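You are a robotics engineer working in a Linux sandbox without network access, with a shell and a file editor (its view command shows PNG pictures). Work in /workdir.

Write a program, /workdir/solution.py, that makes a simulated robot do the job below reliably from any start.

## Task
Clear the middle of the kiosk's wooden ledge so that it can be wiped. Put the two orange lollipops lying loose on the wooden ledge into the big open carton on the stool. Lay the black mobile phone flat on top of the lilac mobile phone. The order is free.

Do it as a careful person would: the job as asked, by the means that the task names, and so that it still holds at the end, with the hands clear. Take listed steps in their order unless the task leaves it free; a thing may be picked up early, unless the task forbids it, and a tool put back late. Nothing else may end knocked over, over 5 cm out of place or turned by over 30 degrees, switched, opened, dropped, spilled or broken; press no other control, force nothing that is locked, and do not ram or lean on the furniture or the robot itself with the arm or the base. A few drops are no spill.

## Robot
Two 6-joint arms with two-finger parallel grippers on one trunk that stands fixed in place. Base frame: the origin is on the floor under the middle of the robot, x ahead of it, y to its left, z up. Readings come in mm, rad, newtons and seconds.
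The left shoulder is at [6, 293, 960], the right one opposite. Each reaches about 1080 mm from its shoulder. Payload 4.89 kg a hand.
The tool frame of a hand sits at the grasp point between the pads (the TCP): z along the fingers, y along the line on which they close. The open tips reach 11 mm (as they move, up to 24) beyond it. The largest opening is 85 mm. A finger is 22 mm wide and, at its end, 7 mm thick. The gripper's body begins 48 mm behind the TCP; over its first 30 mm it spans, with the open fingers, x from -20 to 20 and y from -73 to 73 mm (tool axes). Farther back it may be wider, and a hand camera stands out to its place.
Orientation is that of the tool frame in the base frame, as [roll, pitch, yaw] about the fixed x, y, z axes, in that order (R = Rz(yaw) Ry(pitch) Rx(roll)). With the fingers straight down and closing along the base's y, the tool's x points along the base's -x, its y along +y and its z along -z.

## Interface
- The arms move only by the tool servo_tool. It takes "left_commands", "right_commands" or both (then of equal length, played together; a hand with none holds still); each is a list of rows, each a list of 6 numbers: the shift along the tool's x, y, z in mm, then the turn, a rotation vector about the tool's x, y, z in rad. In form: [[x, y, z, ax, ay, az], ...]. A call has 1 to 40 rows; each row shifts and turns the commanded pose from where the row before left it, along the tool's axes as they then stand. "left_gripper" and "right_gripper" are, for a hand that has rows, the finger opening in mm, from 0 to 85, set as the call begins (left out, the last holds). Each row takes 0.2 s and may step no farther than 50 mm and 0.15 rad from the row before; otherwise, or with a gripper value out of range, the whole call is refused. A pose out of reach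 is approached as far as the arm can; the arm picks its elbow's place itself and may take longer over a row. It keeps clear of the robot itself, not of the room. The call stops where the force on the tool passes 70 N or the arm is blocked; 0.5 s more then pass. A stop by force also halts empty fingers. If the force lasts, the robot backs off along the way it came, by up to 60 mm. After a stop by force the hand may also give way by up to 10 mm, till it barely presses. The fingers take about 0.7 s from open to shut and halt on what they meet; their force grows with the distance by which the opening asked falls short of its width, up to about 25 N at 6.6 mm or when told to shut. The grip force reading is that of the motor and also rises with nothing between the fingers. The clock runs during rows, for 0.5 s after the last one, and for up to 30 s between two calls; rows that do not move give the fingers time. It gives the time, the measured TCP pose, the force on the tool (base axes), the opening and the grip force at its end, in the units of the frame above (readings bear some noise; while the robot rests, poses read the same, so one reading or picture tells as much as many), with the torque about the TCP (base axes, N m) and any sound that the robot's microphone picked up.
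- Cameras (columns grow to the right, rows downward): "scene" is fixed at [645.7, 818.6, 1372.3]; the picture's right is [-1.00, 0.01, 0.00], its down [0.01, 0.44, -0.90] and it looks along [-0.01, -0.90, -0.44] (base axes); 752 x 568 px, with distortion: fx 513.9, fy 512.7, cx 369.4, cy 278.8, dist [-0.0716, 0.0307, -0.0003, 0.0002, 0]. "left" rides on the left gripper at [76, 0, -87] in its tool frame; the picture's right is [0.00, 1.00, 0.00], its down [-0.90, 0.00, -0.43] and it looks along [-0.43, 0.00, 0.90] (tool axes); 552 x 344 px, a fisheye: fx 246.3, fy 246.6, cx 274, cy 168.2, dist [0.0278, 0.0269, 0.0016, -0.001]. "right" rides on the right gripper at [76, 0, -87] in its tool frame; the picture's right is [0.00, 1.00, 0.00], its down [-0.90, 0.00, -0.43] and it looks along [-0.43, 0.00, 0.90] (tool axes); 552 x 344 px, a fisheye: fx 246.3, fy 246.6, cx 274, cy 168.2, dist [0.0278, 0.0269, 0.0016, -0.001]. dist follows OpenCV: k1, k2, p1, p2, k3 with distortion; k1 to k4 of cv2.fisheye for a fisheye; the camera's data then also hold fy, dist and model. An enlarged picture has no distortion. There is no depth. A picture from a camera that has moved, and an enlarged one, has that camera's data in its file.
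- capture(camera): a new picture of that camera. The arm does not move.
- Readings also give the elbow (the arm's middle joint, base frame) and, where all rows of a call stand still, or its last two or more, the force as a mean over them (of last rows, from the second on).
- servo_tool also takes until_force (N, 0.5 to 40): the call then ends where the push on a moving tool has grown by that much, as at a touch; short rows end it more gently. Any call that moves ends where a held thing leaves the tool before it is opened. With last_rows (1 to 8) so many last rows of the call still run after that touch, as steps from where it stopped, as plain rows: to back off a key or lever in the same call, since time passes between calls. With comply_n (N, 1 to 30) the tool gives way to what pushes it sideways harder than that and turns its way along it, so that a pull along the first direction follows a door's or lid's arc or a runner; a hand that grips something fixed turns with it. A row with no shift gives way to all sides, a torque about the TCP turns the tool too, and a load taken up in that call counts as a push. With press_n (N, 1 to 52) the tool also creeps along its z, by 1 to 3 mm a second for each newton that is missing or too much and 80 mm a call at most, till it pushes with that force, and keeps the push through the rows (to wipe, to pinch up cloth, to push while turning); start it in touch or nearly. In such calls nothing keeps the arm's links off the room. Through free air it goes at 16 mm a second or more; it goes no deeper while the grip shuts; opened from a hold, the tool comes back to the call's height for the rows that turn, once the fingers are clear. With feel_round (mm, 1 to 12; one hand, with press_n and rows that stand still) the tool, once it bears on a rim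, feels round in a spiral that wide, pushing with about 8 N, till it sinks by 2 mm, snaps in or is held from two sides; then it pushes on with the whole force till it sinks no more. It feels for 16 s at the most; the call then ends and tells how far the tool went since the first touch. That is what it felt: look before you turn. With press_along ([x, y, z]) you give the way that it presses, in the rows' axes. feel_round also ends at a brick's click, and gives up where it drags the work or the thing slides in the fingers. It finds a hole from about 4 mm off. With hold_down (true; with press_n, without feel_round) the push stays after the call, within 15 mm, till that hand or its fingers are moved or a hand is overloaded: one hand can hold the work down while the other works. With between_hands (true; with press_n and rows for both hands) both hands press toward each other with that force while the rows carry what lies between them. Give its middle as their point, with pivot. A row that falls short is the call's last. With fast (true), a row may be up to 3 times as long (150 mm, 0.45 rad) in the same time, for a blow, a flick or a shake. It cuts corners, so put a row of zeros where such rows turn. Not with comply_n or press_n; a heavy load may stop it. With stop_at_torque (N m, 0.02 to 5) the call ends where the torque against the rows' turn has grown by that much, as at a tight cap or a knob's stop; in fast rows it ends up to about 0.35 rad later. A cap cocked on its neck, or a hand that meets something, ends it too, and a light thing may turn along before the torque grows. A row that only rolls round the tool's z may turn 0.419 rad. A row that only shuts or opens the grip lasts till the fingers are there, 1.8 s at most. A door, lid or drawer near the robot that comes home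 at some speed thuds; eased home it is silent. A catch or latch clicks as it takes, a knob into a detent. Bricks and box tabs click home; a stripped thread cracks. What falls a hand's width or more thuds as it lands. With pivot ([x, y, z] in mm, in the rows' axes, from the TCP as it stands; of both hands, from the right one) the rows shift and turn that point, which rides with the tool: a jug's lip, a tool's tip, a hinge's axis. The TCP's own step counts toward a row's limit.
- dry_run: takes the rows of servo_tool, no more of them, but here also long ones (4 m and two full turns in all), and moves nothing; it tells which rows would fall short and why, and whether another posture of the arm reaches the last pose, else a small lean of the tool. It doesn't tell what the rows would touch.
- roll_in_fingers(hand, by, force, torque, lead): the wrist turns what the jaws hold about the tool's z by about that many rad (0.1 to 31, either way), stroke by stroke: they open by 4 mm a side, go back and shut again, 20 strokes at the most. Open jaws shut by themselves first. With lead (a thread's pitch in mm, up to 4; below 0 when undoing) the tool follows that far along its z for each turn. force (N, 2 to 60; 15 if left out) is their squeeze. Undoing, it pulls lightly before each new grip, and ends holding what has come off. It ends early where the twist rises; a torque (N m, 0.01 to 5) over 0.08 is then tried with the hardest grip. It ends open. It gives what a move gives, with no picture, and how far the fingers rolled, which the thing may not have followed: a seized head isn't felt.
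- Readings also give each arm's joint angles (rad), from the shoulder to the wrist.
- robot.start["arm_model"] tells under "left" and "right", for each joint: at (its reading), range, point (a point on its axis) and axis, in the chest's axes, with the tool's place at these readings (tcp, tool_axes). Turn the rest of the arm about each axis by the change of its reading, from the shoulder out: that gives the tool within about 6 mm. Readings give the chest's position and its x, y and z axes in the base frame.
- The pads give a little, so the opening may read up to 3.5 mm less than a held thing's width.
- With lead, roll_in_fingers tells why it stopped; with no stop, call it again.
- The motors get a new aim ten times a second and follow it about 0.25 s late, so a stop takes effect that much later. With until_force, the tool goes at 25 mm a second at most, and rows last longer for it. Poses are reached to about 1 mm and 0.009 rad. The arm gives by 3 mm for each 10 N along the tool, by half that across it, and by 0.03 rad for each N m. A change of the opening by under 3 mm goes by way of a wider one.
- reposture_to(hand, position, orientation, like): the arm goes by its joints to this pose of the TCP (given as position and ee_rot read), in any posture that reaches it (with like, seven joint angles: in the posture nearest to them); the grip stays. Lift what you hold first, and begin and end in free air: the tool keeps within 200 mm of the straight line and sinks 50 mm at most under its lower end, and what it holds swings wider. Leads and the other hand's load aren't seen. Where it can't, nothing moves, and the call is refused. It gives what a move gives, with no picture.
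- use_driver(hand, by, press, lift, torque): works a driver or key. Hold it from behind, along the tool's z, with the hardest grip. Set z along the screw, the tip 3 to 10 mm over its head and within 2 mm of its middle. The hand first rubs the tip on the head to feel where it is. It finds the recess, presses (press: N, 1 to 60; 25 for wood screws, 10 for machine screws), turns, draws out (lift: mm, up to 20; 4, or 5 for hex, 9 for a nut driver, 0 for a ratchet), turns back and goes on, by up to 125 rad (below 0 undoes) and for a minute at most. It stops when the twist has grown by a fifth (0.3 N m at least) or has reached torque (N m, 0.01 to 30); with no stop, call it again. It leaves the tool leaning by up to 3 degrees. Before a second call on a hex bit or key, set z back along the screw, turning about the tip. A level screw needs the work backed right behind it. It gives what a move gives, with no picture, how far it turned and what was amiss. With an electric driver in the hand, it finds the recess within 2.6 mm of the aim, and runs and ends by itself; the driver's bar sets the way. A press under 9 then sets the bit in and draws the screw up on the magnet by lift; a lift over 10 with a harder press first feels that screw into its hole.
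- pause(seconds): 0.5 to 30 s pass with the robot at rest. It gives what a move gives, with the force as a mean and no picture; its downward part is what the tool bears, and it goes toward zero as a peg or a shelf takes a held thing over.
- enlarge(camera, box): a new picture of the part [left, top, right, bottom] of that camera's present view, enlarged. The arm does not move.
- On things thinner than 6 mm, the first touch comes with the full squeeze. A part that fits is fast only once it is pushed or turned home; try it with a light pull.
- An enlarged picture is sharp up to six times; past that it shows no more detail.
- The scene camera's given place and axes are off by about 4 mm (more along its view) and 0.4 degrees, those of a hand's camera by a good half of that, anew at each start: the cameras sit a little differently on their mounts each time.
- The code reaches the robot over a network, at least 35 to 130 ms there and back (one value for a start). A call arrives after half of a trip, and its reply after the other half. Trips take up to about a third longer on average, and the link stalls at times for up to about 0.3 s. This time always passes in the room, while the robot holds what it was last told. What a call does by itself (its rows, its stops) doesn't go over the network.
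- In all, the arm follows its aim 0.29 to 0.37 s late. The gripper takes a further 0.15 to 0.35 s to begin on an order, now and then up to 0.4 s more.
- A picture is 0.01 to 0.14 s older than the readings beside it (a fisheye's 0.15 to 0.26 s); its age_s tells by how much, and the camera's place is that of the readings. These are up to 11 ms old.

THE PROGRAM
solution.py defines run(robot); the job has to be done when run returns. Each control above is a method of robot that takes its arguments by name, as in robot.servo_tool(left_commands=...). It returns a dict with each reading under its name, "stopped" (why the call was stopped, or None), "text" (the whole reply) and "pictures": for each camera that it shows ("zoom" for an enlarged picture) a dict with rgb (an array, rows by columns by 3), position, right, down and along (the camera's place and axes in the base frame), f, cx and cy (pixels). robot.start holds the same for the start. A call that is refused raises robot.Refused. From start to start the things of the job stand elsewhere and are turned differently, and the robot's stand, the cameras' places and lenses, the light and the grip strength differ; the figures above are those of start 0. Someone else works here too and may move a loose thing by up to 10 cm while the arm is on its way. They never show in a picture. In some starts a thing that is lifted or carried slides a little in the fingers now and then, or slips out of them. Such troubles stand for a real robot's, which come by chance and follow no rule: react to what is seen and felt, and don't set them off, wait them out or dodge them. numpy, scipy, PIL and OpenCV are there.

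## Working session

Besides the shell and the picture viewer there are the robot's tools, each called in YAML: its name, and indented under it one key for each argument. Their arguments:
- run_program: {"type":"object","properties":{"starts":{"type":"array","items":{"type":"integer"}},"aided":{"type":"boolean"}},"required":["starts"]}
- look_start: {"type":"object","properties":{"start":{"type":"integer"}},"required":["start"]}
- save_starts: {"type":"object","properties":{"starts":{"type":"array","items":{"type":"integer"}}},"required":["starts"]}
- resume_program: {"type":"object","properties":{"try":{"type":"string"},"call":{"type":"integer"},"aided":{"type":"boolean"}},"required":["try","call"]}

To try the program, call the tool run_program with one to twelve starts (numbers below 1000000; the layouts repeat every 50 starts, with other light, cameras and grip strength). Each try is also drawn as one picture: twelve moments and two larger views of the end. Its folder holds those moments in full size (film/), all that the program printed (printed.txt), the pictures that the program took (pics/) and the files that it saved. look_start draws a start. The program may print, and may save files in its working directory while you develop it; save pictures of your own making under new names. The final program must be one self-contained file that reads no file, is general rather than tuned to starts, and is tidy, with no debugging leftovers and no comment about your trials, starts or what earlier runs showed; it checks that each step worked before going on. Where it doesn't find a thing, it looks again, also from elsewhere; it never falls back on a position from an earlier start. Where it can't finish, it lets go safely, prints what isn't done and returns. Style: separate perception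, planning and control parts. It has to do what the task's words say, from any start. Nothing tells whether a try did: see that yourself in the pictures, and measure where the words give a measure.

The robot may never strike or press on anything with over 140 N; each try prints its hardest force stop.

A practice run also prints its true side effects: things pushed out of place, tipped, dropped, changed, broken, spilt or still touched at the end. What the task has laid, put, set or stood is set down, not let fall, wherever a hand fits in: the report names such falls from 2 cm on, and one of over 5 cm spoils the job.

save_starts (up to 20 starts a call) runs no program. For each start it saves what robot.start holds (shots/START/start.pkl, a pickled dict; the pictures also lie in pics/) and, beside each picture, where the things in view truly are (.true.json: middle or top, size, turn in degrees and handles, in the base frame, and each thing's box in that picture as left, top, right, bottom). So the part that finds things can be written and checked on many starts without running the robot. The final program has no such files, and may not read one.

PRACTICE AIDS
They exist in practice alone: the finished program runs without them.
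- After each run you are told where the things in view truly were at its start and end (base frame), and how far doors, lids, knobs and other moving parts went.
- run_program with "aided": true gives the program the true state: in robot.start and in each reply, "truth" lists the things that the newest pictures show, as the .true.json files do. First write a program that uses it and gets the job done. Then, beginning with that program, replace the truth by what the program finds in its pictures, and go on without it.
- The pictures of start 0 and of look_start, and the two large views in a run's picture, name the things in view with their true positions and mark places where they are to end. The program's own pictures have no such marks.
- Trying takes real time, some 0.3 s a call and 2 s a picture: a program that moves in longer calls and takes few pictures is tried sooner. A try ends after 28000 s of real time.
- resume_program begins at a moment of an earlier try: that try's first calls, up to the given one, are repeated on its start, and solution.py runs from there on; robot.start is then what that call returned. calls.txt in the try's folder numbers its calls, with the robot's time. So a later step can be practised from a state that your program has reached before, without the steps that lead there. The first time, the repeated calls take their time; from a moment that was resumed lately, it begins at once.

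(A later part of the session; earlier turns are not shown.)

run_program:
  starts: [1,2,3,4,5,6,7,9,12,14]
  aided: true

```text
start 1: the program ran to its end; ended at 198 s after 104 calls; force stops 0; side effects: none; picture: runs/007_start1/film.png
truly, at the start (base frame, mm): lollipop middle [984.0, 191.0, 939.0], turned -15.0 degrees; big carton top [684.0, 86.0, 684.0], turned -80.0 degrees; lollipop middle [965.0, 148.0, 939.0], turned -30.0 degrees; mobile phone middle [1036.0, -33.0, 934.0], turned 6.0 degrees; mobile phone middle [995.0, -195.0, 934.0], turned -90.0 degrees
truly, at the end (base frame, mm): mobile phone middle [995.0, -183.0, 943.0], turned -90.0 degrees; mobile phone middle [995.0, -195.0, 934.0], turned -90.0 degrees; beige rag middle [752.0, 279.0, 923.0], its own corners [[676.0, 315.0, 807.0], [665.0, 233.0, 904.0], [824.0, 249.0, 879.0], [839.0, 300.0, 844.0]], 24% lying open
truly, parts that move: brass door key turns from -35 (shut) to 100 (open) degrees: -0 at the start, -0 to -0 on the way, -0 at the end; steel door key turns from -35 (shut) to 100 (open) degrees: 0 at the start, 0 to 0 on the way, 0 at the end

start 2: the program ran to its end; ended at 180 s after 93 calls; force stops 0; side effects: none; picture: runs/007_start2/film.png
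truly, at the start (base frame, mm): lollipop middle [934.0, 141.0, 939.0], turned -15.0 degrees; big carton top [634.0, 36.0, 684.0], turned -80.0 degrees; lollipop middle [915.0, 97.0, 939.0], turned -30.0 degrees; mobile phone middle [910.0, -66.0, 934.0], turned -166.0 degrees; mobile phone middle [945.0, -245.0, 934.0], turned -90.0 degrees
truly, at the end (base frame, mm): lollipop middle [664.0, 48.0, 694.0], turned 5.0 degrees; lollipop middle [671.0, -19.0, 694.0], turned 29.0 degrees; mobile phone middle [946.0, -245.0, 943.0], turned 86.0 degrees; mobile phone middle [945.0, -245.0, 934.0], turned -90.0 degrees; wrapped bonbon middle [896.0, -456.0, 1305.0], turned 90.0 degrees; lollipop middle [937.0, 413.0, 1251.0], turned 3.0 degrees; lollipop middle [931.0, 420.0, 1238.0], turned -35.0 degrees; wrapped bonbon middle [903.0, -480.0, 1283.0], turned -54.0 degrees; wrapped bonbon middle [894.0, -519.0, 1279.0], turned -90.0 degrees; beige rag middle [701.0, 232.0, 923.0], its own corners [[625.0, 267.0, 807.0], [615.0, 185.0, 904.0], [773.0, 202.0, 879.0], [789.0, 252.0, 844.0]], 24% lying open; wrapped bonbon middle [911.0, -429.0, 1166.0], turned 179.0 degrees; lollipop middle [939.0, 498.0, 1237.0], turned 0.0 degrees; lollipop middle [932.0, 531.0, 1263.0], turned 18.0 degrees; lollipop middle [929.0, 402.0, 1145.0], turned 16.0 degrees; lollipop middle [957.0, 414.0, 1224.0], turned 25.0 degrees; lollipop middle [935.0, 435.0, 1124.0], turned 22.0 degrees
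truly, parts that move: brass door key turns from -35 (shut) to 100 (open) degrees: -0 at the start, -0 to -0 on the way, -0 at the end; steel door key turns from -35 (shut) to 100 (open) degrees: 0 at the start, 0 to 0 on the way, 0 at the end

start 3: the program ran to its end; ended at 169 s after 95 calls; force stops 0; side effects: none; picture: runs/007_start3/film.png
truly, at the start (base frame, mm): lollipop middle [934.0, 191.0, 939.0], turned -15.0 degrees; big carton top [634.0, 86.0, 684.0], turned -80.0 degrees; lollipop middle [915.0, 147.0, 939.0], turned -30.0 degrees; mobile phone middle [932.0, -5.0, 934.0], turned 26.0 degrees; mobile phone middle [945.0, -195.0, 934.0], turned -90.0 degrees; beige rag middle [702.0, 279.0, 923.0], its own corners [[626.0, 315.0, 807.0], [615.0, 233.0, 904.0], [774.0, 249.0, 879.0], [789.0, 299.0, 844.0]], 24% lying open; big carton middle [543.0, 94.0, 836.0], turned -80.0 degrees
truly, at the end (base frame, mm): lollipop middle [641.0, 110.0, 694.0], turned 14.0 degrees; mobile phone middle [946.0, -188.0, 943.0], turned 88.0 degrees; mobile phone middle [945.0, -195.0, 934.0], turned -90.0 degrees; wrapped bonbon middle [896.0, -406.0, 1305.0], turned 90.0 degrees; wrapped bonbon middle [894.0, -469.0, 1279.0], turned -90.0 degrees; wrapped bonbon middle [896.0, -389.0, 1192.0], turned -95.0 degrees; beige rag middle [702.0, 282.0, 923.0], its own corners [[625.0, 318.0, 806.0], [615.0, 236.0, 904.0], [773.0, 252.0, 879.0], [789.0, 302.0, 844.0]], 24% lying open; wrapped bonbon middle [903.0, -430.0, 1283.0], turned -54.0 degrees; wrapped bonbon middle [898.0, -440.0, 1193.0], turned -87.0 degrees; wrapped bonbon middle [900.0, -427.0, 1166.0], turned 101.0 degrees; lollipop middle [937.0, 463.0, 1251.0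], turned 3.0 degrees; wrapped bonbon middle [915.0, -395.0, 1283.0], turned 0.0 degrees; lollipop middle [931.0, 470.0, 1238.0], turned -35.0 degrees; wrapped bonbon middle [911.0, -379.0, 1166.0], turned 179.0 degrees; wrapped bonbon middle [918.0, -472.0, 1301.0], turned -132.0 degrees; wrapped bonbon middle [911.0, -514.0, 1299.0], turned 4.0 degrees
truly, parts that move: brass door key turns from -35 (shut) to 100 (open) degrees: -0 at the start, -0 to -0 on the way, -0 at the end; steel door key turns from -35 (shut) to 100 (open) degrees: 0 at the start, 0 to 0 on the way, 0 at the end

start 4: the program ran to its end; ended at 308 s after 200 calls; force stops 0; side effects: none; picture: runs/007_start4/film.png
truly, at the start (base frame, mm): lollipop middle [984.0, 191.0, 939.0], turned -15.0 degrees; big carton top [684.0, 86.0, 684.0], turned -80.0 degrees; lollipop middle [965.0, 147.0, 939.0], turned -30.0 degrees; mobile phone middle [1001.0, 1.0, 934.0], turned -4.0 degrees; mobile phone middle [995.0, -195.0, 934.0], turned -90.0 degrees; beige rag middle [752.0, 279.0, 923.0], its own corners [[676.0, 315.0, 807.0], [665.0, 233.0, 904.0], [824.0, 249.0, 879.0], [839.0, 299.0, 844.0]], 24% lying open
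truly, at the end (base frame, mm): mobile phone middle [995.0, -53.0, 934.0], turned -44.0 degrees; mobile phone middle [990.0, -235.0, 934.0], turned -93.0 degrees; beige rag middle [752.0, 279.0, 923.0], its own corners [[676.0, 315.0, 807.0], [665.0, 233.0, 904.0], [824.0, 249.0, 879.0], [839.0, 299.0, 844.0]], 24% lying open
truly, parts that move: brass door key turns from -35 (shut) to 100 (open) degrees: -0 at the start, -0 to -0 on the way, -0 at the end; steel door key turns from -35 (shut) to 100 (open) degrees: 0 at the start, 0 to 0 on the way, 0 at the end
Trying again: the black phone cannot be brought within grasp
Trying again: the black phone cannot be brought within grasp
Trying again: the black phone cannot be brought within grasp
Trying again: the black phone cannot be brought within grasp
Trying again: the black phone cannot be brought within grasp
Trying again: the black phone cannot be brought within grasp
Trying again: the black phone cannot be brought within grasp
Trying again: the black phone cannot be brought within grasp

start 5: the program ran to its end; ended at 172 s after 92 calls; force stops 0; side effects: none; picture: runs/007_start5/film.png
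truly, at the start (base frame, mm): lollipop middle [884.0, 141.0, 939.0], turned -15.0 degrees; big carton top [584.0, 36.0, 684.0], turned -80.0 degrees; lollipop middle [865.0, 97.0, 939.0], turned -30.0 degrees; mobile phone middle [918.0, -103.0, 934.0], turned 175.0 degrees; mobile phone middle [895.0, -245.0, 934.0], turned -90.0 degrees; beige rag middle [652.0, 229.0, 923.0], its own corners [[576.0, 265.0, 807.0], [565.0, 183.0, 904.0], [724.0, 199.0, 879.0], [739.0, 249.0, 844.0]], 24% lying open
truly, at the end (base frame, mm): lollipop middle [603.0, -28.0, 694.0], turned -52.0 degrees; mobile phone middle [894.0, -245.0, 943.0], turned 90.0 degrees; mobile phone middle [895.0, -245.0, 934.0], turned -90.0 degrees; wrapped bonbon middle [846.0, -456.0, 1305.0], turned 90.0 degrees; wrapped bonbon middle [846.0, -439.0, 1192.0], turned -95.0 degrees; lollipop middle [887.0, 413.0, 1251.0], turned 3.0 degrees; lollipop middle [881.0, 420.0, 1238.0], turned -35.0 degrees; wrapped bonbon middle [853.0, -480.0, 1283.0], turned -54.0 degrees; wrapped bonbon middle [844.0, -519.0, 1279.0], turned -90.0 degrees; wrapped bonbon middle [848.0, -490.0, 1193.0], turned -87.0 degrees; wrapped bonbon middle [865.0, -445.0, 1283.0], turned 0.0 degrees; wrapped bonbon middle [850.0, -477.0, 1166.0], turned 101.0 degrees; wrapped bonbon middle [861.0, -429.0, 1166.0], turned 179.0 degrees; lollipop middle [889.0, 498.0, 1237.0], turned 0.0 degrees; lollipop middle [879.0, 402.0, 1145.0], turned 16.0 degrees; lollipop middle [907.0, 414.0, 1224.0], turned 25.0 degrees
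truly, parts that move: brass door key turns from -35 (shut) to 100 (open) degrees: -0 at the start, -0 to -0 on the way, -0 at the end; steel door key turns from -35 (shut) to 100 (open) degrees: 0 at the start, 0 to 0 on the way, 0 at the end
Trying again: a finger came down on something

start 6: the program ran to its end; ended at 339 s after 191 calls; force stops 0; side effects: none; picture: runs/007_start6/film.png
truly, at the start (base frame, mm): lollipop middle [984.0, 141.0, 939.0], turned -15.0 degrees; big carton top [684.0, 36.0, 684.0], turned -80.0 degrees; lollipop middle [965.0, 98.0, 939.0], turned -30.0 degrees; mobile phone middle [993.0, -88.0, 934.0], turned -179.0 degrees; mobile phone middle [995.0, -245.0, 934.0], turned -90.0 degrees; beige rag middle [752.0, 229.0, 923.0], its own corners [[676.0, 265.0, 807.0], [665.0, 183.0, 904.0], [824.0, 199.0, 879.0], [839.0, 250.0, 844.0]], 24% lying open; big carton middle [592.0, 44.0, 836.0], turned -80.0 degrees
truly, at the end (base frame, mm): lollipop middle [691.0, 37.0, 694.0], turned 69.0 degrees; big carton top [684.0, 36.0, 684.0], turned -80.0 degrees; lollipop middle [964.0, 98.0, 939.0], turned -30.0 degrees; mobile phone middle [995.0, -244.0, 943.0], turned 86.0 degrees; mobile phone middle [995.0, -245.0, 934.0], turned -90.0 degrees
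truly, parts that move: brass door key turns from -35 (shut) to 100 (open) degrees: -0 at the start, -0 to -0 on the way, -0 at the end; steel door key turns from -35 (shut) to 100 (open) degrees: 0 at the start, 0 to 0 on the way, 0 at the end
Trying again: the hand does not fit into the carton
Trying again: the hand does not fit into the carton
Trying again: the hand does not fit into the carton
Trying again: the hand does not fit into the carton
Trying again: the hand does not fit into the carton
Trying again: the hand does not fit into the carton
Trying again: the hand does not fit into the carton

start 7: the program ran to its end; ended at 170 s after 92 calls; force stops 0; side effects: none; picture: runs/007_start7/film.png
truly, at the start (base frame, mm): lollipop middle [934.0, 191.0, 939.0], turned -15.0 degrees; big carton top [634.0, 86.0, 684.0], turned -80.0 degrees; lollipop middle [915.0, 148.0, 939.0], turned -30.0 degrees; mobile phone middle [963.0, -43.0, 934.0], turned -159.0 degrees; mobile phone middle [945.0, -195.0, 934.0], turned -90.0 degrees
truly, at the end (base frame, mm): lollipop middle [641.0, 112.0, 694.0], turned 15.0 degrees; mobile phone middle [946.0, -187.0, 943.0], turned -92.0 degrees; mobile phone middle [945.0, -195.0, 934.0], turned -90.0 degrees; wrapped bonbon middle [896.0, -406.0, 1305.0], turned 90.0 degrees; beige rag middle [701.0, 283.0, 923.0], its own corners [[625.0, 319.0, 807.0], [614.0, 238.0, 904.0], [773.0, 253.0, 879.0], [789.0, 303.0, 845.0]], 24% lying open; wrapped bonbon middle [894.0, -469.0, 1279.0], turned -90.0 degrees; wrapped bonbon middle [896.0, -389.0, 1192.0], turned -95.0 degrees; wrapped bonbon middle [903.0, -430.0, 1283.0], turned -54.0 degrees; wrapped bonbon middle [898.0, -440.0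, 1193.0], turned -87.0 degrees; lollipop middle [937.0, 463.0, 1251.0], turned 3.0 degrees; wrapped bonbon middle [900.0, -426.0, 1166.0], turned 101.0 degrees; wrapped bonbon middle [915.0, -395.0, 1283.0], turned 0.0 degrees; lollipop middle [931.0, 471.0, 1238.0], turned -35.0 degrees; wrapped bonbon middle [911.0, -379.0, 1166.0], turned 179.0 degrees; wrapped bonbon middle [918.0, -472.0, 1301.0], turned -132.0 degrees; wrapped bonbon middle [911.0, -513.0, 1299.0], turned 4.0 degrees
truly, parts that move: brass door key turns from -35 (shut) to 100 (open) degrees: -0 at the start, -0 to -0 on the way, -0 at the end; steel door key turns from -35 (shut) to 100 (open) degrees: 0 at the start, 0 to 0 on the way, 0 at the end

start 9: the program ran to its end; ended at 295 s after 167 calls; force stops 0; side effects: none; picture: runs/007_start9/film.png
truly, at the start (base frame, mm): lollipop middle [984.0, 191.0, 939.0], turned -15.0 degrees; big carton top [684.0, 86.0, 684.0], turned -80.0 degrees; lollipop middle [965.0, 148.0, 939.0], turned -30.0 degrees; mobile phone middle [1022.0, 30.0, 934.0], turned 88.0 degrees; mobile phone middle [989.0, -127.0, 934.0], turned -139.0 degrees
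truly, at the end (base frame, mm): mobile phone middle [1003.0, 30.0, 934.0], turned 95.0 degrees; mobile phone middle [989.0, -127.0, 934.0], turned -139.0 degrees; beige rag middle [754.0, 281.0, 922.0], its own corners [[675.0, 318.0, 804.0], [664.0, 232.0, 907.0], [825.0, 260.0, 880.0], [844.0, 307.0, 839.0]], 25% lying open
truly, parts that move: brass door key turns from -35 (shut) to 100 (open) degrees: -0 at the start, -0 to -0 on the way, -0 at the end; steel door key turns from -35 (shut) to 100 (open) degrees: 0 at the start, 0 to 0 on the way, 0 at the end
Trying again: the fingertips did not come down on the phone
Trying again: the fingertips did not come down on the phone
Trying again: the fingertips did not come down on the phone
Trying again: the fingertips did not come down on the phone
Trying again: the right hand was stopped in row 4 (right hand): the arm was blocked (upper arm on something outside); the commanded pose is now the measured one
Trying again: the right hand was stopped in row 4 (right hand): the arm was blocked (upper arm on something outside); the commanded pose is now the measured one
Trying again: the right hand was stopped in row 3 (right hand): the arm was blocked (upper arm on something outside); the commanded pose is now the measured one
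Trying again: the right hand was stopped in row 4 (right hand): the arm was blocked (upper arm on something outside); the commanded pose is now the measured one

start 12: the program ran to its end; ended at 264 s after 148 calls; force stops 0; side effects: none; picture: runs/007_start12/film.png
truly, at the start (base frame, mm): lollipop middle [984.0, 141.0, 939.0], turned -15.0 degrees; big carton top [684.0, 36.0, 684.0], turned -80.0 degrees; lollipop middle [965.0, 97.0, 939.0], turned -30.0 degrees; mobile phone middle [994.0, -72.0, 934.0], turned -149.0 degrees; mobile phone middle [995.0, -245.0, 934.0], turned -90.0 degrees
truly, at the end (base frame, mm): lollipop middle [694.0, 36.0, 694.0], turned 69.0 degrees; mobile phone middle [996.0, -246.0, 943.0], turned -97.0 degrees; mobile phone middle [995.0, -245.0, 934.0], turned -90.0 degrees
truly, parts that move: brass door key turns from -35 (shut) to 100 (open) degrees: -0 at the start, -0 to -0 on the way, -0 at the end; steel door key turns from -35 (shut) to 100 (open) degrees: 0 at the start, 0 to 0 on the way, 0 at the end
Trying again: the hand does not fit into the carton
Trying again: the hand does not fit into the carton
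Trying again: the hand does not fit into the carton

start 14: the program ran to its end; ended at 213 s after 118 calls; force stops 0; side effects: none; picture: runs/007_start14/film.png
truly, at the start (base frame, mm): lollipop middle [984.0, 191.0, 939.0], turned -15.0 degrees; big carton top [684.0, 86.0, 684.0], turned -80.0 degrees; lollipop middle [965.0, 147.0, 939.0], turned -30.0 degrees; mobile phone middle [1028.0, 59.0, 934.0], turned 90.0 degrees; mobile phone middle [987.0, -171.0, 934.0], turned -93.0 degrees; beige rag middle [752.0, 279.0, 923.0], its own corners [[676.0, 315.0, 807.0], [665.0, 233.0, 904.0], [824.0, 249.0, 879.0], [839.0, 299.0, 844.0]], 24% lying open
truly, at the end (base frame, mm): mobile phone middle [987.0, -171.0, 943.0], turned 87.0 degrees; mobile phone middle [987.0, -171.0, 934.0], turned -93.0 degrees; beige rag middle [759.0, 283.0, 922.0], its own corners [[682.0, 321.0, 804.0], [669.0, 235.0, 908.0], [829.0, 256.0, 881.0], [848.0, 304.0, 841.0]], 25% lying open
truly, parts that move: brass door key turns from -35 (shut) to 100 (open) degrees: -0 at the start, -0 to -0 on the way, -0 at the end; steel door key turns from -35 (shut) to 100 (open) degrees: 0 at the start, 0 to 0 on the way, 0 at the end
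Trying again: the fingertips did not come down on the phone
Trying again: the fingertips did not come down on the phone
```

```bash
cd /workdir; ls; ls src dev runs; wc -l src/* dev/*.py; cat src/a_common.py src/b_perception.py
```

```text
dev
pics
runs
shots
solution.py
src
start0
dev:
a.jpg
b.jpg
base.py
build.sh
cam.py
core.py
harness.py
scenes0.jpg
scenes1.jpg
scenes2.jpg
scenes3.jpg
scenes4.jpg
sheet.py
stubs.py
summ.py
t1.py
t2.py
t3.py
t4.py
t5.py
t6.py

runs:
003_start0
004_start1
005_start5
006_start0
007_start1
007_start12
007_start14
007_start2
007_start3
007_start4
007_start5
007_start6
007_start7
007_start9

src:
a_common.py
b_perception.py
c_planning.py
d_plans.py
e_control.py
   183 src/a_common.py
    39 src/b_perception.py
   230 src/c_planning.py
   365 src/d_plans.py
   379 src/e_control.py
    72 dev/base.py
    47 dev/cam.py
  1196 dev/core.py
    33 dev/harness.py
    13 dev/sheet.py
    16 dev/stubs.py
    14 dev/summ.py
    31 dev/t1.py
    13 dev/t2.py
    30 dev/t3.py
    16 dev/t4.py
    31 dev/t5.py
    15 dev/t6.py
  2723 total
"""Clear the kiosk's ledge: the two orange lollipops go into the carton, the black phone onto the lilac one.

Units are mm, rad and N, in the robot's base frame unless said otherwise. Sizes and heights of the
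furniture and of the things are known; where everything stands is measured with the hand cameras.
"""
import itertools
from dataclasses import dataclass, field, replace
from functools import lru_cache

import cv2
import numpy as np
from scipy.ndimage import binary_erosion, distance_transform_edt, gaussian_filter1d
from scipy.optimize import least_squares
from scipy.spatial.transform import Rotation

# ======================================================================================
# The workplace
# ======================================================================================

DEG = np.pi / 180
UP = np.array([0.0, 0.0, 1.0])

LEDGE_Z = 930.0
LEDGE_DEPTH = 190.0
LEDGE_BARE_LENGTH = 500.0    # from the wafer box to the delivery notes
LEDGE_OPEN_LENGTH = 680.0    # from the wafer box to the rack at the left end
CARTON_SIZE = np.array([540.0, 330.0])
CARTON_RIM_Z = 992.0
CARTON_FLOOR_Z = 684.0
PHONE_SIZE = np.array([160.0, 75.0])
PHONE_THICKNESS = 9.0
BALL_RADIUS = 14.5
STICK_RADIUS = 2.0
STICK_LENGTH = 85.0          # from the middle of the ball to the stick's end
FULL_OPENING = 85.0
FINGER_HALF_WIDTH = 11.0


def unit(angle):
    """The level unit vector(s) (x, y) at this angle."""
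    return np.stack([np.cos(angle), np.sin(angle)], axis=-1)


def turned(xy, angle):
    xy = np.asarray(xy, float)
    return xy[..., :1] * unit(angle) + xy[..., 1:2] * unit(angle + np.pi / 2)


def at_height(xy, z):
    xy = np.asarray(xy, float)
    return np.concatenate([xy, np.broadcast_to(z, xy.shape[:-1])[..., None]], axis=-1)


def wrapped(angle, period=2 * np.pi):
    return (angle + period / 2) % period - period / 2


def dot(a, b):
    return np.sum(a * b, axis=-1)


def length(vector):
    return np.linalg.norm(vector, axis=-1)


def combinations(*choices):
    """Every combination of the choices, as one flat array for each of them."""
    return [grid.ravel() for grid in np.meshgrid(*choices, indexing="ij")]


@dataclass
class Pose:
    """A tool pose, or many: position (..., 3) and axes (..., 3, 3), whose columns are x, y and z."""
    position: np.ndarray
    axes: np.ndarray

    def __getitem__(self, index):
        return Pose(self.position[index], self.axes[index])

    def __len__(self):
        return len(self.position)

    def shifted(self, by):
        return Pose(self.position + by, self.axes)

    def to_base(self, points):
        return self.position[..., None, :] + points @ np.swapaxes(self.axes, -1, -2)

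    def to_tool(self, points):
        return (points - self.position) @ self.axes

    @staticmethod
    def joined(paths):
        return Pose(np.concatenate([p.position for p in paths]), np.concatenate([p.axes for p in paths]))


@dataclass
class Ledge:
    """The ledge runs along y. Its bare part begins at the blue wafer box on the right."""
    front: float
    right: float

    @property
    def back(self):
        return self.front + LEDGE_DEPTH


@dataclass
class Carton:
    centre: np.ndarray
    yaw: float               # of the long side


@dataclass
class Phone:
    centre: np.ndarray
    yaw: float               # of the long side
    bottom: float = LEDGE_Z

    @property
    def top(self):
        return self.bottom + PHONE_THICKNESS


@dataclass
class Lollipop:
    ball: np.ndarray
    yaw: float               # from the ball along the stick
    bottom: float = LEDGE_Z

    def point(self, along):
        """The point(s) of its axis this far from the middle of the ball."""
        along = np.asarray(along, float)
        height = BALL_RADIUS - (BALL_RADIUS - STICK_RADIUS) * along / STICK_LENGTH
        return at_height(self.ball + along[..., None] * unit(self.yaw), self.bottom + height)


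@dataclass
class Scene:
    """What has been seen so far."""
    carton: Carton = None
    ledge: Ledge = None
    black: Phone = None
    lilac: Phone = None
    lollipops: list = field(default_factory=list)


def tip_reach(opening):
    """How far the fingertips reach beyond the TCP at this opening."""
    return float(np.interp(opening, [0, 10, 20, 40, 60, 75, 85], [24.0, 24.3, 24.0, 22.3, 18.6, 14.5, 11.0]))


def finger_segments(opening):
    """The fingers' links, each as the eight corners of a convex piece in the tool frame."""
    pad, tip = opening / 2, tip_reach(opening)
    knuckle = np.interp(opening, [0, 30, 85], [57, 63, 68]), np.interp(opening, [0, 30, 85], [-64, -72, -92])
    outlines = [
        (11, [(pad, tip), (pad + 7, tip), (pad + 7, tip - 37), (pad, tip - 37)]),
        (8, [(pad + 7, tip - 6), (pad + 12, tip - 6), (pad + 13, tip - 37), (pad + 7, tip - 37)]),
        (11, [(pad + 13, tip - 37), (pad + 27, tip - 45), (pad + 30, tip - 50), (pad, tip - 52)]),
        (11, [(pad + 30, tip - 50), (pad + 18, tip - 50), (knuckle[0] - 14, knuckle[1]), knuckle]),
        (19, [(pad - 1, tip - 40), (pad + 12, tip - 41), (24, -88), (6, -80)]),
    ]
    return [np.array([(x, side * y, z) for x in (-half, half) for y, z in outline], float)
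            for side in (-1, 1) for half, outline in outlines]


def box_corners(x, y, z):
    return np.array([(a, b, c) for a in x for b, c in ((y[0], z[0]), (y[1], z[0]), (y[1], z[1]), (y[0], z[1]))], float)


PALM = box_corners((-16, 16), (-42, 42), (-98, -50))
SIDE_BOX = box_corners((-56, -34), (-17, 17), (-120, -77))
CAMERA_BODY = np.array([(x, y, z) for y in (-14, 14) for x, z in ((86, -78), (97, -101), (72, -115), (60, -91))], float)


def edge_points(corners, spacing):
    """Points along the twelve edges of a piece whose corners are two rings of four."""
    edges = [(ring + i, ring + (i + 1) % 4) for ring in (0, 4) for i in range(4)] + [(i, i + 4) for i in range(4)]
    return np.concatenate([np.linspace(corners[a], corners[b], int(length(corners[b] - corners[a]) / spacing) + 2)
                           for a, b in edges])


# ======================================================================================
# Perception
# ======================================================================================

class View:
    """A picture of a hand's fisheye camera, with the parts that the hand and its load hide masked out."""

    def __init__(self, picture, tool, opening):
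        self.picture = picture
        self.position = np.asarray(picture["position"], float)
        self.axes = np.array([picture["right"], picture["down"], picture["along"]], float)
        self.rgb = np.asarray(picture["rgb"], np.float32)
        rows, columns = np.indices(self.rgb.shape[:2])
        self.free = (np.hypot(columns - picture["cx"], rows - picture["cy"]) < 1.13 * picture["f"]).astype(np.uint8)
        for piece in finger_segments(opening) + [PALM]:
            self.hide(tool.to_base(edge_points(piece, 8.0)))

    def hide(self, points, border=7):
        """Mask the convex outline of these points."""
        outline = cv2.convexHull(self.project(points).round().astype(np.int32))
        cv2.fillConvexPoly(self.free, outline, 0)
        cv2.polylines(self.free, [outline], True, 0, 2 * border)

    def project(self, points):
        """The pixels (..., 2) at which points (..., 3) appear."""
        seen = (points - self.position) @ self.axes.T
        radius = np.maximum(length(seen[..., :2]), 1e-9)
        angle = np.arctan2(radius, seen[..., 2])
        spread = angle * np.polyval([*self.picture["dist"][::-1], 1.0], np.minimum(angle, 1.5) ** 2)
        return (seen[..., :2] * (spread / radius)[..., None] * (self.picture["f"], self.picture["fy"])
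                + (self.picture["cx"], self.picture["cy"]))

    def sample(self, points):
        """The colours at a grid of points (rows, columns, 3), and which of them are in sight."""
        pixels = self.project(points).astype(np.float32)
        return (cv2.remap(self.rgb, pixels, None, cv2.INTER_LINEAR, borderMode=cv2.BORDER_REPLICATE),
                cv2.remap(self.free, pixels, None, cv2.INTER_NEAREST) > 0)
```

```bash
cd /workdir; cat src/c_planning.py
```

```text
# ======================================================================================
# Planning
# ======================================================================================

class Arm:
    """Closed-form kinematics of one arm, elbow up. The left arm is the right one's mirror image."""

    def __init__(self, name, start):
        model = start["arm_model"][name]
        self.name = name
        self.mirror = np.array([1.0, -1.0 if name == "left" else 1.0, 1.0])
        base, shoulder, _, elbow, wrist, bend, roll = np.array(model["point"]) * self.mirror
        across, forward = np.array(model["axis"])[[1, 5]] * self.mirror
        self.base = base + np.array(start["chest position"]) * self.mirror
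        self.upper_arm = length(np.cross(elbow - shoulder, across))
        self.forearm = length(np.cross(wrist - elbow, across))
        self.side_offset = abs((bend - base) @ across)
        self.wrist_offset = abs((roll - bend) @ forward)
        self.hand_length = length(np.cross(np.array(model["tcp"]) * self.mirror - bend, forward))
        self.roll_limit = model["range"][-1][1] - 1.5 * DEG

    def joints(self, pose):
        """The joint angles for the pose(s), and by how much the arm could stretch further."""
        x, z = pose.axes[..., 0] * self.mirror, pose.axes[..., 2] * self.mirror
        centre = pose.position * self.mirror - self.hand_length * z - self.base
        radius = np.maximum(length(centre[..., :2]), self.side_offset)
        pan = np.arctan2(centre[..., 1], centre[..., 0]) - np.arcsin(self.side_offset / radius)
        ahead, across = at_height(unit(pan), 0.0), at_height(unit(pan + np.pi / 2), 0.0)
        offset = np.cross(z, across)
        offset /= length(offset)[..., None]
        wrist = centre - self.wrist_offset * offset
        out, up = dot(wrist, ahead), wrist[..., 2]
        a, b = self.upper_arm, self.forearm
        elbow = np.arccos(np.clip((out ** 2 + up ** 2 - a ** 2 - b ** 2) / (2 * a * b), -1, 1))
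        shoulder = np.arctan2(out, up) - np.arctan2(b * np.sin(elbow), a + b * np.cos(elbow))
        pitch = shoulder + elbow - np.arctan2(-offset[..., 2], dot(offset, ahead))
        bend = np.arccos(np.clip(dot(z, across), -1, 1))
        roll = np.arctan2(dot(x, np.cross(offset, z)), -dot(x, offset))
        return np.stack([pan, shoulder, elbow, pitch, bend, roll], axis=-1), a + b - np.hypot(out, up)

    def reaches(self, pose, spare=8.0):
        joints, slack = self.joints(pose)
        return (slack > spare) & (np.abs(joints[..., 5]) < self.roll_limit)

    def pose(self, joints):
        _, _, centre, across, offset = self._skeleton(joints)
        bend, roll = joints[..., 4:5], joints[..., 5:6]
        z = np.cos(bend) * across + np.sin(bend) * np.cross(across, offset)
        x = np.sin(roll) * np.cross(offset, z) - np.cos(roll) * offset
        position, x, z = (centre + self.hand_length * z) * self.mirror, x * self.mirror, z * self.mirror
        return Pose(position, np.stack([x, np.cross(z, x), z], axis=-1))

    def spheres(self, joints):
        """Spheres that cover the elbow, the forearm and the wrist: middles (..., n, 3) and radii (n)."""
        elbow, wrist, centre, across, offset = self._skeleton(joints)
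        bend = centre - self.wrist_offset * offset
        links = [(elbow + 7 * across, wrist + 7 * across, 14, 41), (wrist - 13 * across, bend, 7, 41),
                 (bend - 13 * offset, centre, 6, 41), (elbow, elbow + 140 * across, 3, 62)]
        spheres = [(a + (b - a) * share, radius) for a, b, count, radius in links for share in np.linspace(0, 1, count)]
        normal = np.cross(across, offset)
        for cos, sin in unit(np.arange(8) * 45 * DEG):
            spheres += [(wrist - 36 * across + 25 * (cos * offset + sin * normal), 16),
                        (bend - 42 * offset + 25 * (cos * across + sin * normal), 16)]
        middles, radii = zip(*spheres)
        return np.stack(middles, axis=-2) * self.mirror, np.array(radii, float)

    def _skeleton(self, joints):
        pan, shoulder = joints[..., 0], joints[..., 1:2]
        forearm = shoulder + joints[..., 2:3]
        pitch = forearm - joints[..., 3:4]
        ahead, across = at_height(unit(pan), 0.0), at_height(unit(pan + np.pi / 2), 0.0)
        elbow = self.base + self.upper_arm * (np.sin(shoulder) * ahead + np.cos(shoulder) * UP)
        wrist = elbow + self.forearm * (np.sin(forearm) * ahead + np.cos(forearm) * UP)
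        offset = np.cos(pitch) * ahead - np.sin(pitch) * UP
        return elbow, wrist, wrist + self.side_offset * across + self.wrist_offset * offset, across, offset


@dataclass
class Block:
    """An upright box from which the robot keeps a margin."""
    centre: np.ndarray
    size: np.ndarray
    yaw: float
    bottom: float
    top: float
    margin: float

    @staticmethod
    def between(x, y, z, margin):
        return Block(np.array([np.mean(x), np.mean(y)]), np.array([x[1] - x[0], y[1] - y[0]]), 0.0, *z, margin)

    def bounds(self):
        half = np.abs(turned(self.size / 2 * [(1, 1), (1, -1)], self.yaw)).max(axis=0)
        return (at_height(self.centre - half, self.bottom) - self.margin,
                at_height(self.centre + half, self.top) + self.margin)

    def distance(self, points):
        x, y = points[..., 0] - self.centre[0], points[..., 1] - self.centre[1]
        cos, sin = unit(self.yaw)
        u, v = np.abs(cos * x + sin * y) - self.size[0] / 2, np.abs(cos * y - sin * x) - self.size[1] / 2
        w = np.maximum(self.bottom - points[..., 2], points[..., 2] - self.top)
        outside = np.sqrt(np.maximum(u, 0) ** 2 + np.maximum(v, 0) ** 2 + np.maximum(w, 0) ** 2)
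        return outside + np.minimum(np.maximum(np.maximum(u, v), w), 0) - self.margin


@dataclass
class Rod:
    """All points within a radius of a line piece; a ball if both ends are the same."""
    start: np.ndarray
    end: np.ndarray
    radius: float

    def bounds(self):
        return np.minimum(self.start, self.end) - self.radius, np.maximum(self.start, self.end) + self.radius

    def distance(self, points):
        way = self.end - self.start
        share = np.clip((points - self.start) @ way / max(way @ way, 1e-9), 0, 1)
        return length(points - self.start - share[..., None] * way) - self.radius


def carton_obstacles(carton):
    """The four walls, the rag that hangs over the left one, and the goods in the near half."""
    long, wide = CARTON_SIZE
    parts = [((long / 2 - 6, 0), (14, wide), 0), ((-long / 2 + 6, 0), (14, wide), 0),
             ((0, wide / 2), (long, 12), 0), ((0, -wide / 2), (long, 12), 0),
             ((long / 2 - 90, wide / 2), (175, 64), 8), ((-long / 4 - 5, 0), (long / 2 - 10, wide), -170)]
    return [Block(carton.centre + turned(place, carton.yaw), np.array(size), carton.yaw,
                  CARTON_FLOOR_Z, CARTON_RIM_Z + extra, 7.0) for place, size, extra in parts]


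def kiosk_obstacles(ledge):
    """The ledge, the glass shelves with their goods, the racks at both ends and the sloping wafer box."""
    x, y, z = ledge.front, ledge.right, LEDGE_Z
    whole = (y - 350, y + 1000)
    blocks = [Block.between((x, ledge.back), whole, (0, z), 0.0),
              Block.between((x + 203, x + 600), whole, (z + 120, z + 132), 12.0),
              Block.between((x + 270, x + 600), whole, (z + 120, z + 400), 12.0),
              Block.between((x + 203, x + 600), (y + 540, y + 1000), (z + 120, z + 200), 12.0),
              Block.between((x, x + 600), whole, (z + 550, z + 900), 15.0),
              Block.between((x - 5, x + 600), (y - 350, y - 85), (0, z + 900), 15.0),
              Block.between((x - 5, x + 600), (y + LEDGE_OPEN_LENGTH, y + 1000), (0, z + 900), 15.0)]
    for share in np.arange(0.5, 6) / 6:
        middle = x + 15 + 150 * share
        blocks.append(Block.between((middle - 13, middle + 13), (y - 90, y + 5 - 10 * share),
                                    (z, z + 41 + 27 * share), 1.5))
    return blocks


def phone_obstacle(phone):
    return Block(phone.centre, PHONE_SIZE, phone.yaw, phone.bottom, phone.top - 2.0, 2.0)


def lollipop_obstacles(lollipop):
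    ball = lollipop.point(0.0)
    return [Rod(ball, ball, BALL_RADIUS + 1), Rod(ball, lollipop.point(STICK_LENGTH), STICK_RADIUS + 1)]


def obstacles_of(scene, without=()):
    """Everything in the scene that the robot must not touch, apart from the things named."""
    def counts(thing):
        return thing is not None and not any(thing is other for other in without)

    found = carton_obstacles(scene.carton) if scene.carton else []
    found += kiosk_obstacles(scene.ledge) if scene.ledge else []
    found += [phone_obstacle(phone) for phone in (scene.black, scene.lilac) if counts(phone)]
    return found + [part for lollipop in scene.lollipops if counts(lollipop) for part in lollipop_obstacles(lollipop)]


@lru_cache(maxsize=None)
def hand_spheres(opening):
    """Points and spheres that outline the hand in the tool frame, one (x, y, z, radius) a row."""
    pieces = finger_segments(opening) + [PALM, SIDE_BOX, CAMERA_BODY]
    points = np.unique(np.concatenate([edge_points(piece, 24.0) for piece in pieces]).round(1), axis=0)
    round_parts = [(0, 0, z, 40) for z in range(-120, -270, -20)] + [(45, 0, -113, 8), (60, 0, -106, 8)]
    round_parts += [(*(30 * unit(angle)), -104, 9) for angle in np.arange(12) * 30 * DEG]
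    return np.concatenate([at_height(points, 0.0), round_parts])


AMPLE_ROOM = 25.0


def free_space(points, radii, obstacles):
    """For each set of spheres (sets, n, 3), the least room that it leaves to the obstacles, up to AMPLE_ROOM."""
    room = np.full(len(points), AMPLE_ROOM)
    reach = (radii + AMPLE_ROOM)[:, None]
    lowest, highest = points.min(axis=0) - reach, points.max(axis=0) + reach
    for obstacle in obstacles:
        low, high = obstacle.bounds()
        near = np.all((highest > low) & (lowest < high), axis=1)
        if near.any():
            room = np.minimum(room, (obstacle.distance(points[:, near]) - radii[near]).min(axis=1))
    return room


def clearance(arm, poses, opening, obstacles, load=None, spare=6.0):
    """The room that arm, hand and load have at each pose: below 0 in a collision, -inf out of reach.

    A load is given as spheres in the tool frame, one (x, y, z, radius) a row.
    """
    room = np.full(len(poses), -np.inf)
    hand = hand_spheres(round(opening)) if load is None else np.concatenate([hand_spheres(round(opening)), load])
    reached = np.flatnonzero(arm.reaches(poses, spare))
    for first in range(0, len(reached), 150):
        some = reached[first:first + 150]
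        links, link_radii = arm.spheres(arm.joints(poses[some])[0])
        points = np.concatenate([poses[some].to_base(hand[:, :3]), links], axis=-2)
        room[some] = free_space(points, np.concatenate([hand[:, 3], link_radii]), obstacles)
    return room


def leaning_axes(heading, lean, camera_ahead):
    """Tool axes with the fingers leaning from straight down toward the heading, and closing level.

    The camera rides ahead of the fingers and above them, or else behind them and low.
    """
    heading, lean, camera_ahead = np.broadcast_arrays(heading, lean, camera_ahead)
    z = at_height(np.sin(lean)[..., None] * unit(heading), -np.cos(lean))
    y = at_height(unit(heading + np.where(camera_ahead, -np.pi / 2, np.pi / 2)), 0.0)
    return np.stack([np.cross(y, z), y, z], axis=-1)


def tips_at(point, heading, lean, camera_ahead, opening):
    """The leaning pose(s) in which the point lies midway between the fingertips' lowest corners."""
    axes = leaning_axes(heading, lean, camera_ahead)
    low_side = np.where(camera_ahead, -1.0, 1.0)[..., None] * axes[..., 0]
    position = point - tip_reach(opening) * axes[..., 2] - FINGER_HALF_WIDTH * low_side
    return Pose(position, np.broadcast_to(axes, position.shape + (3,)))
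```

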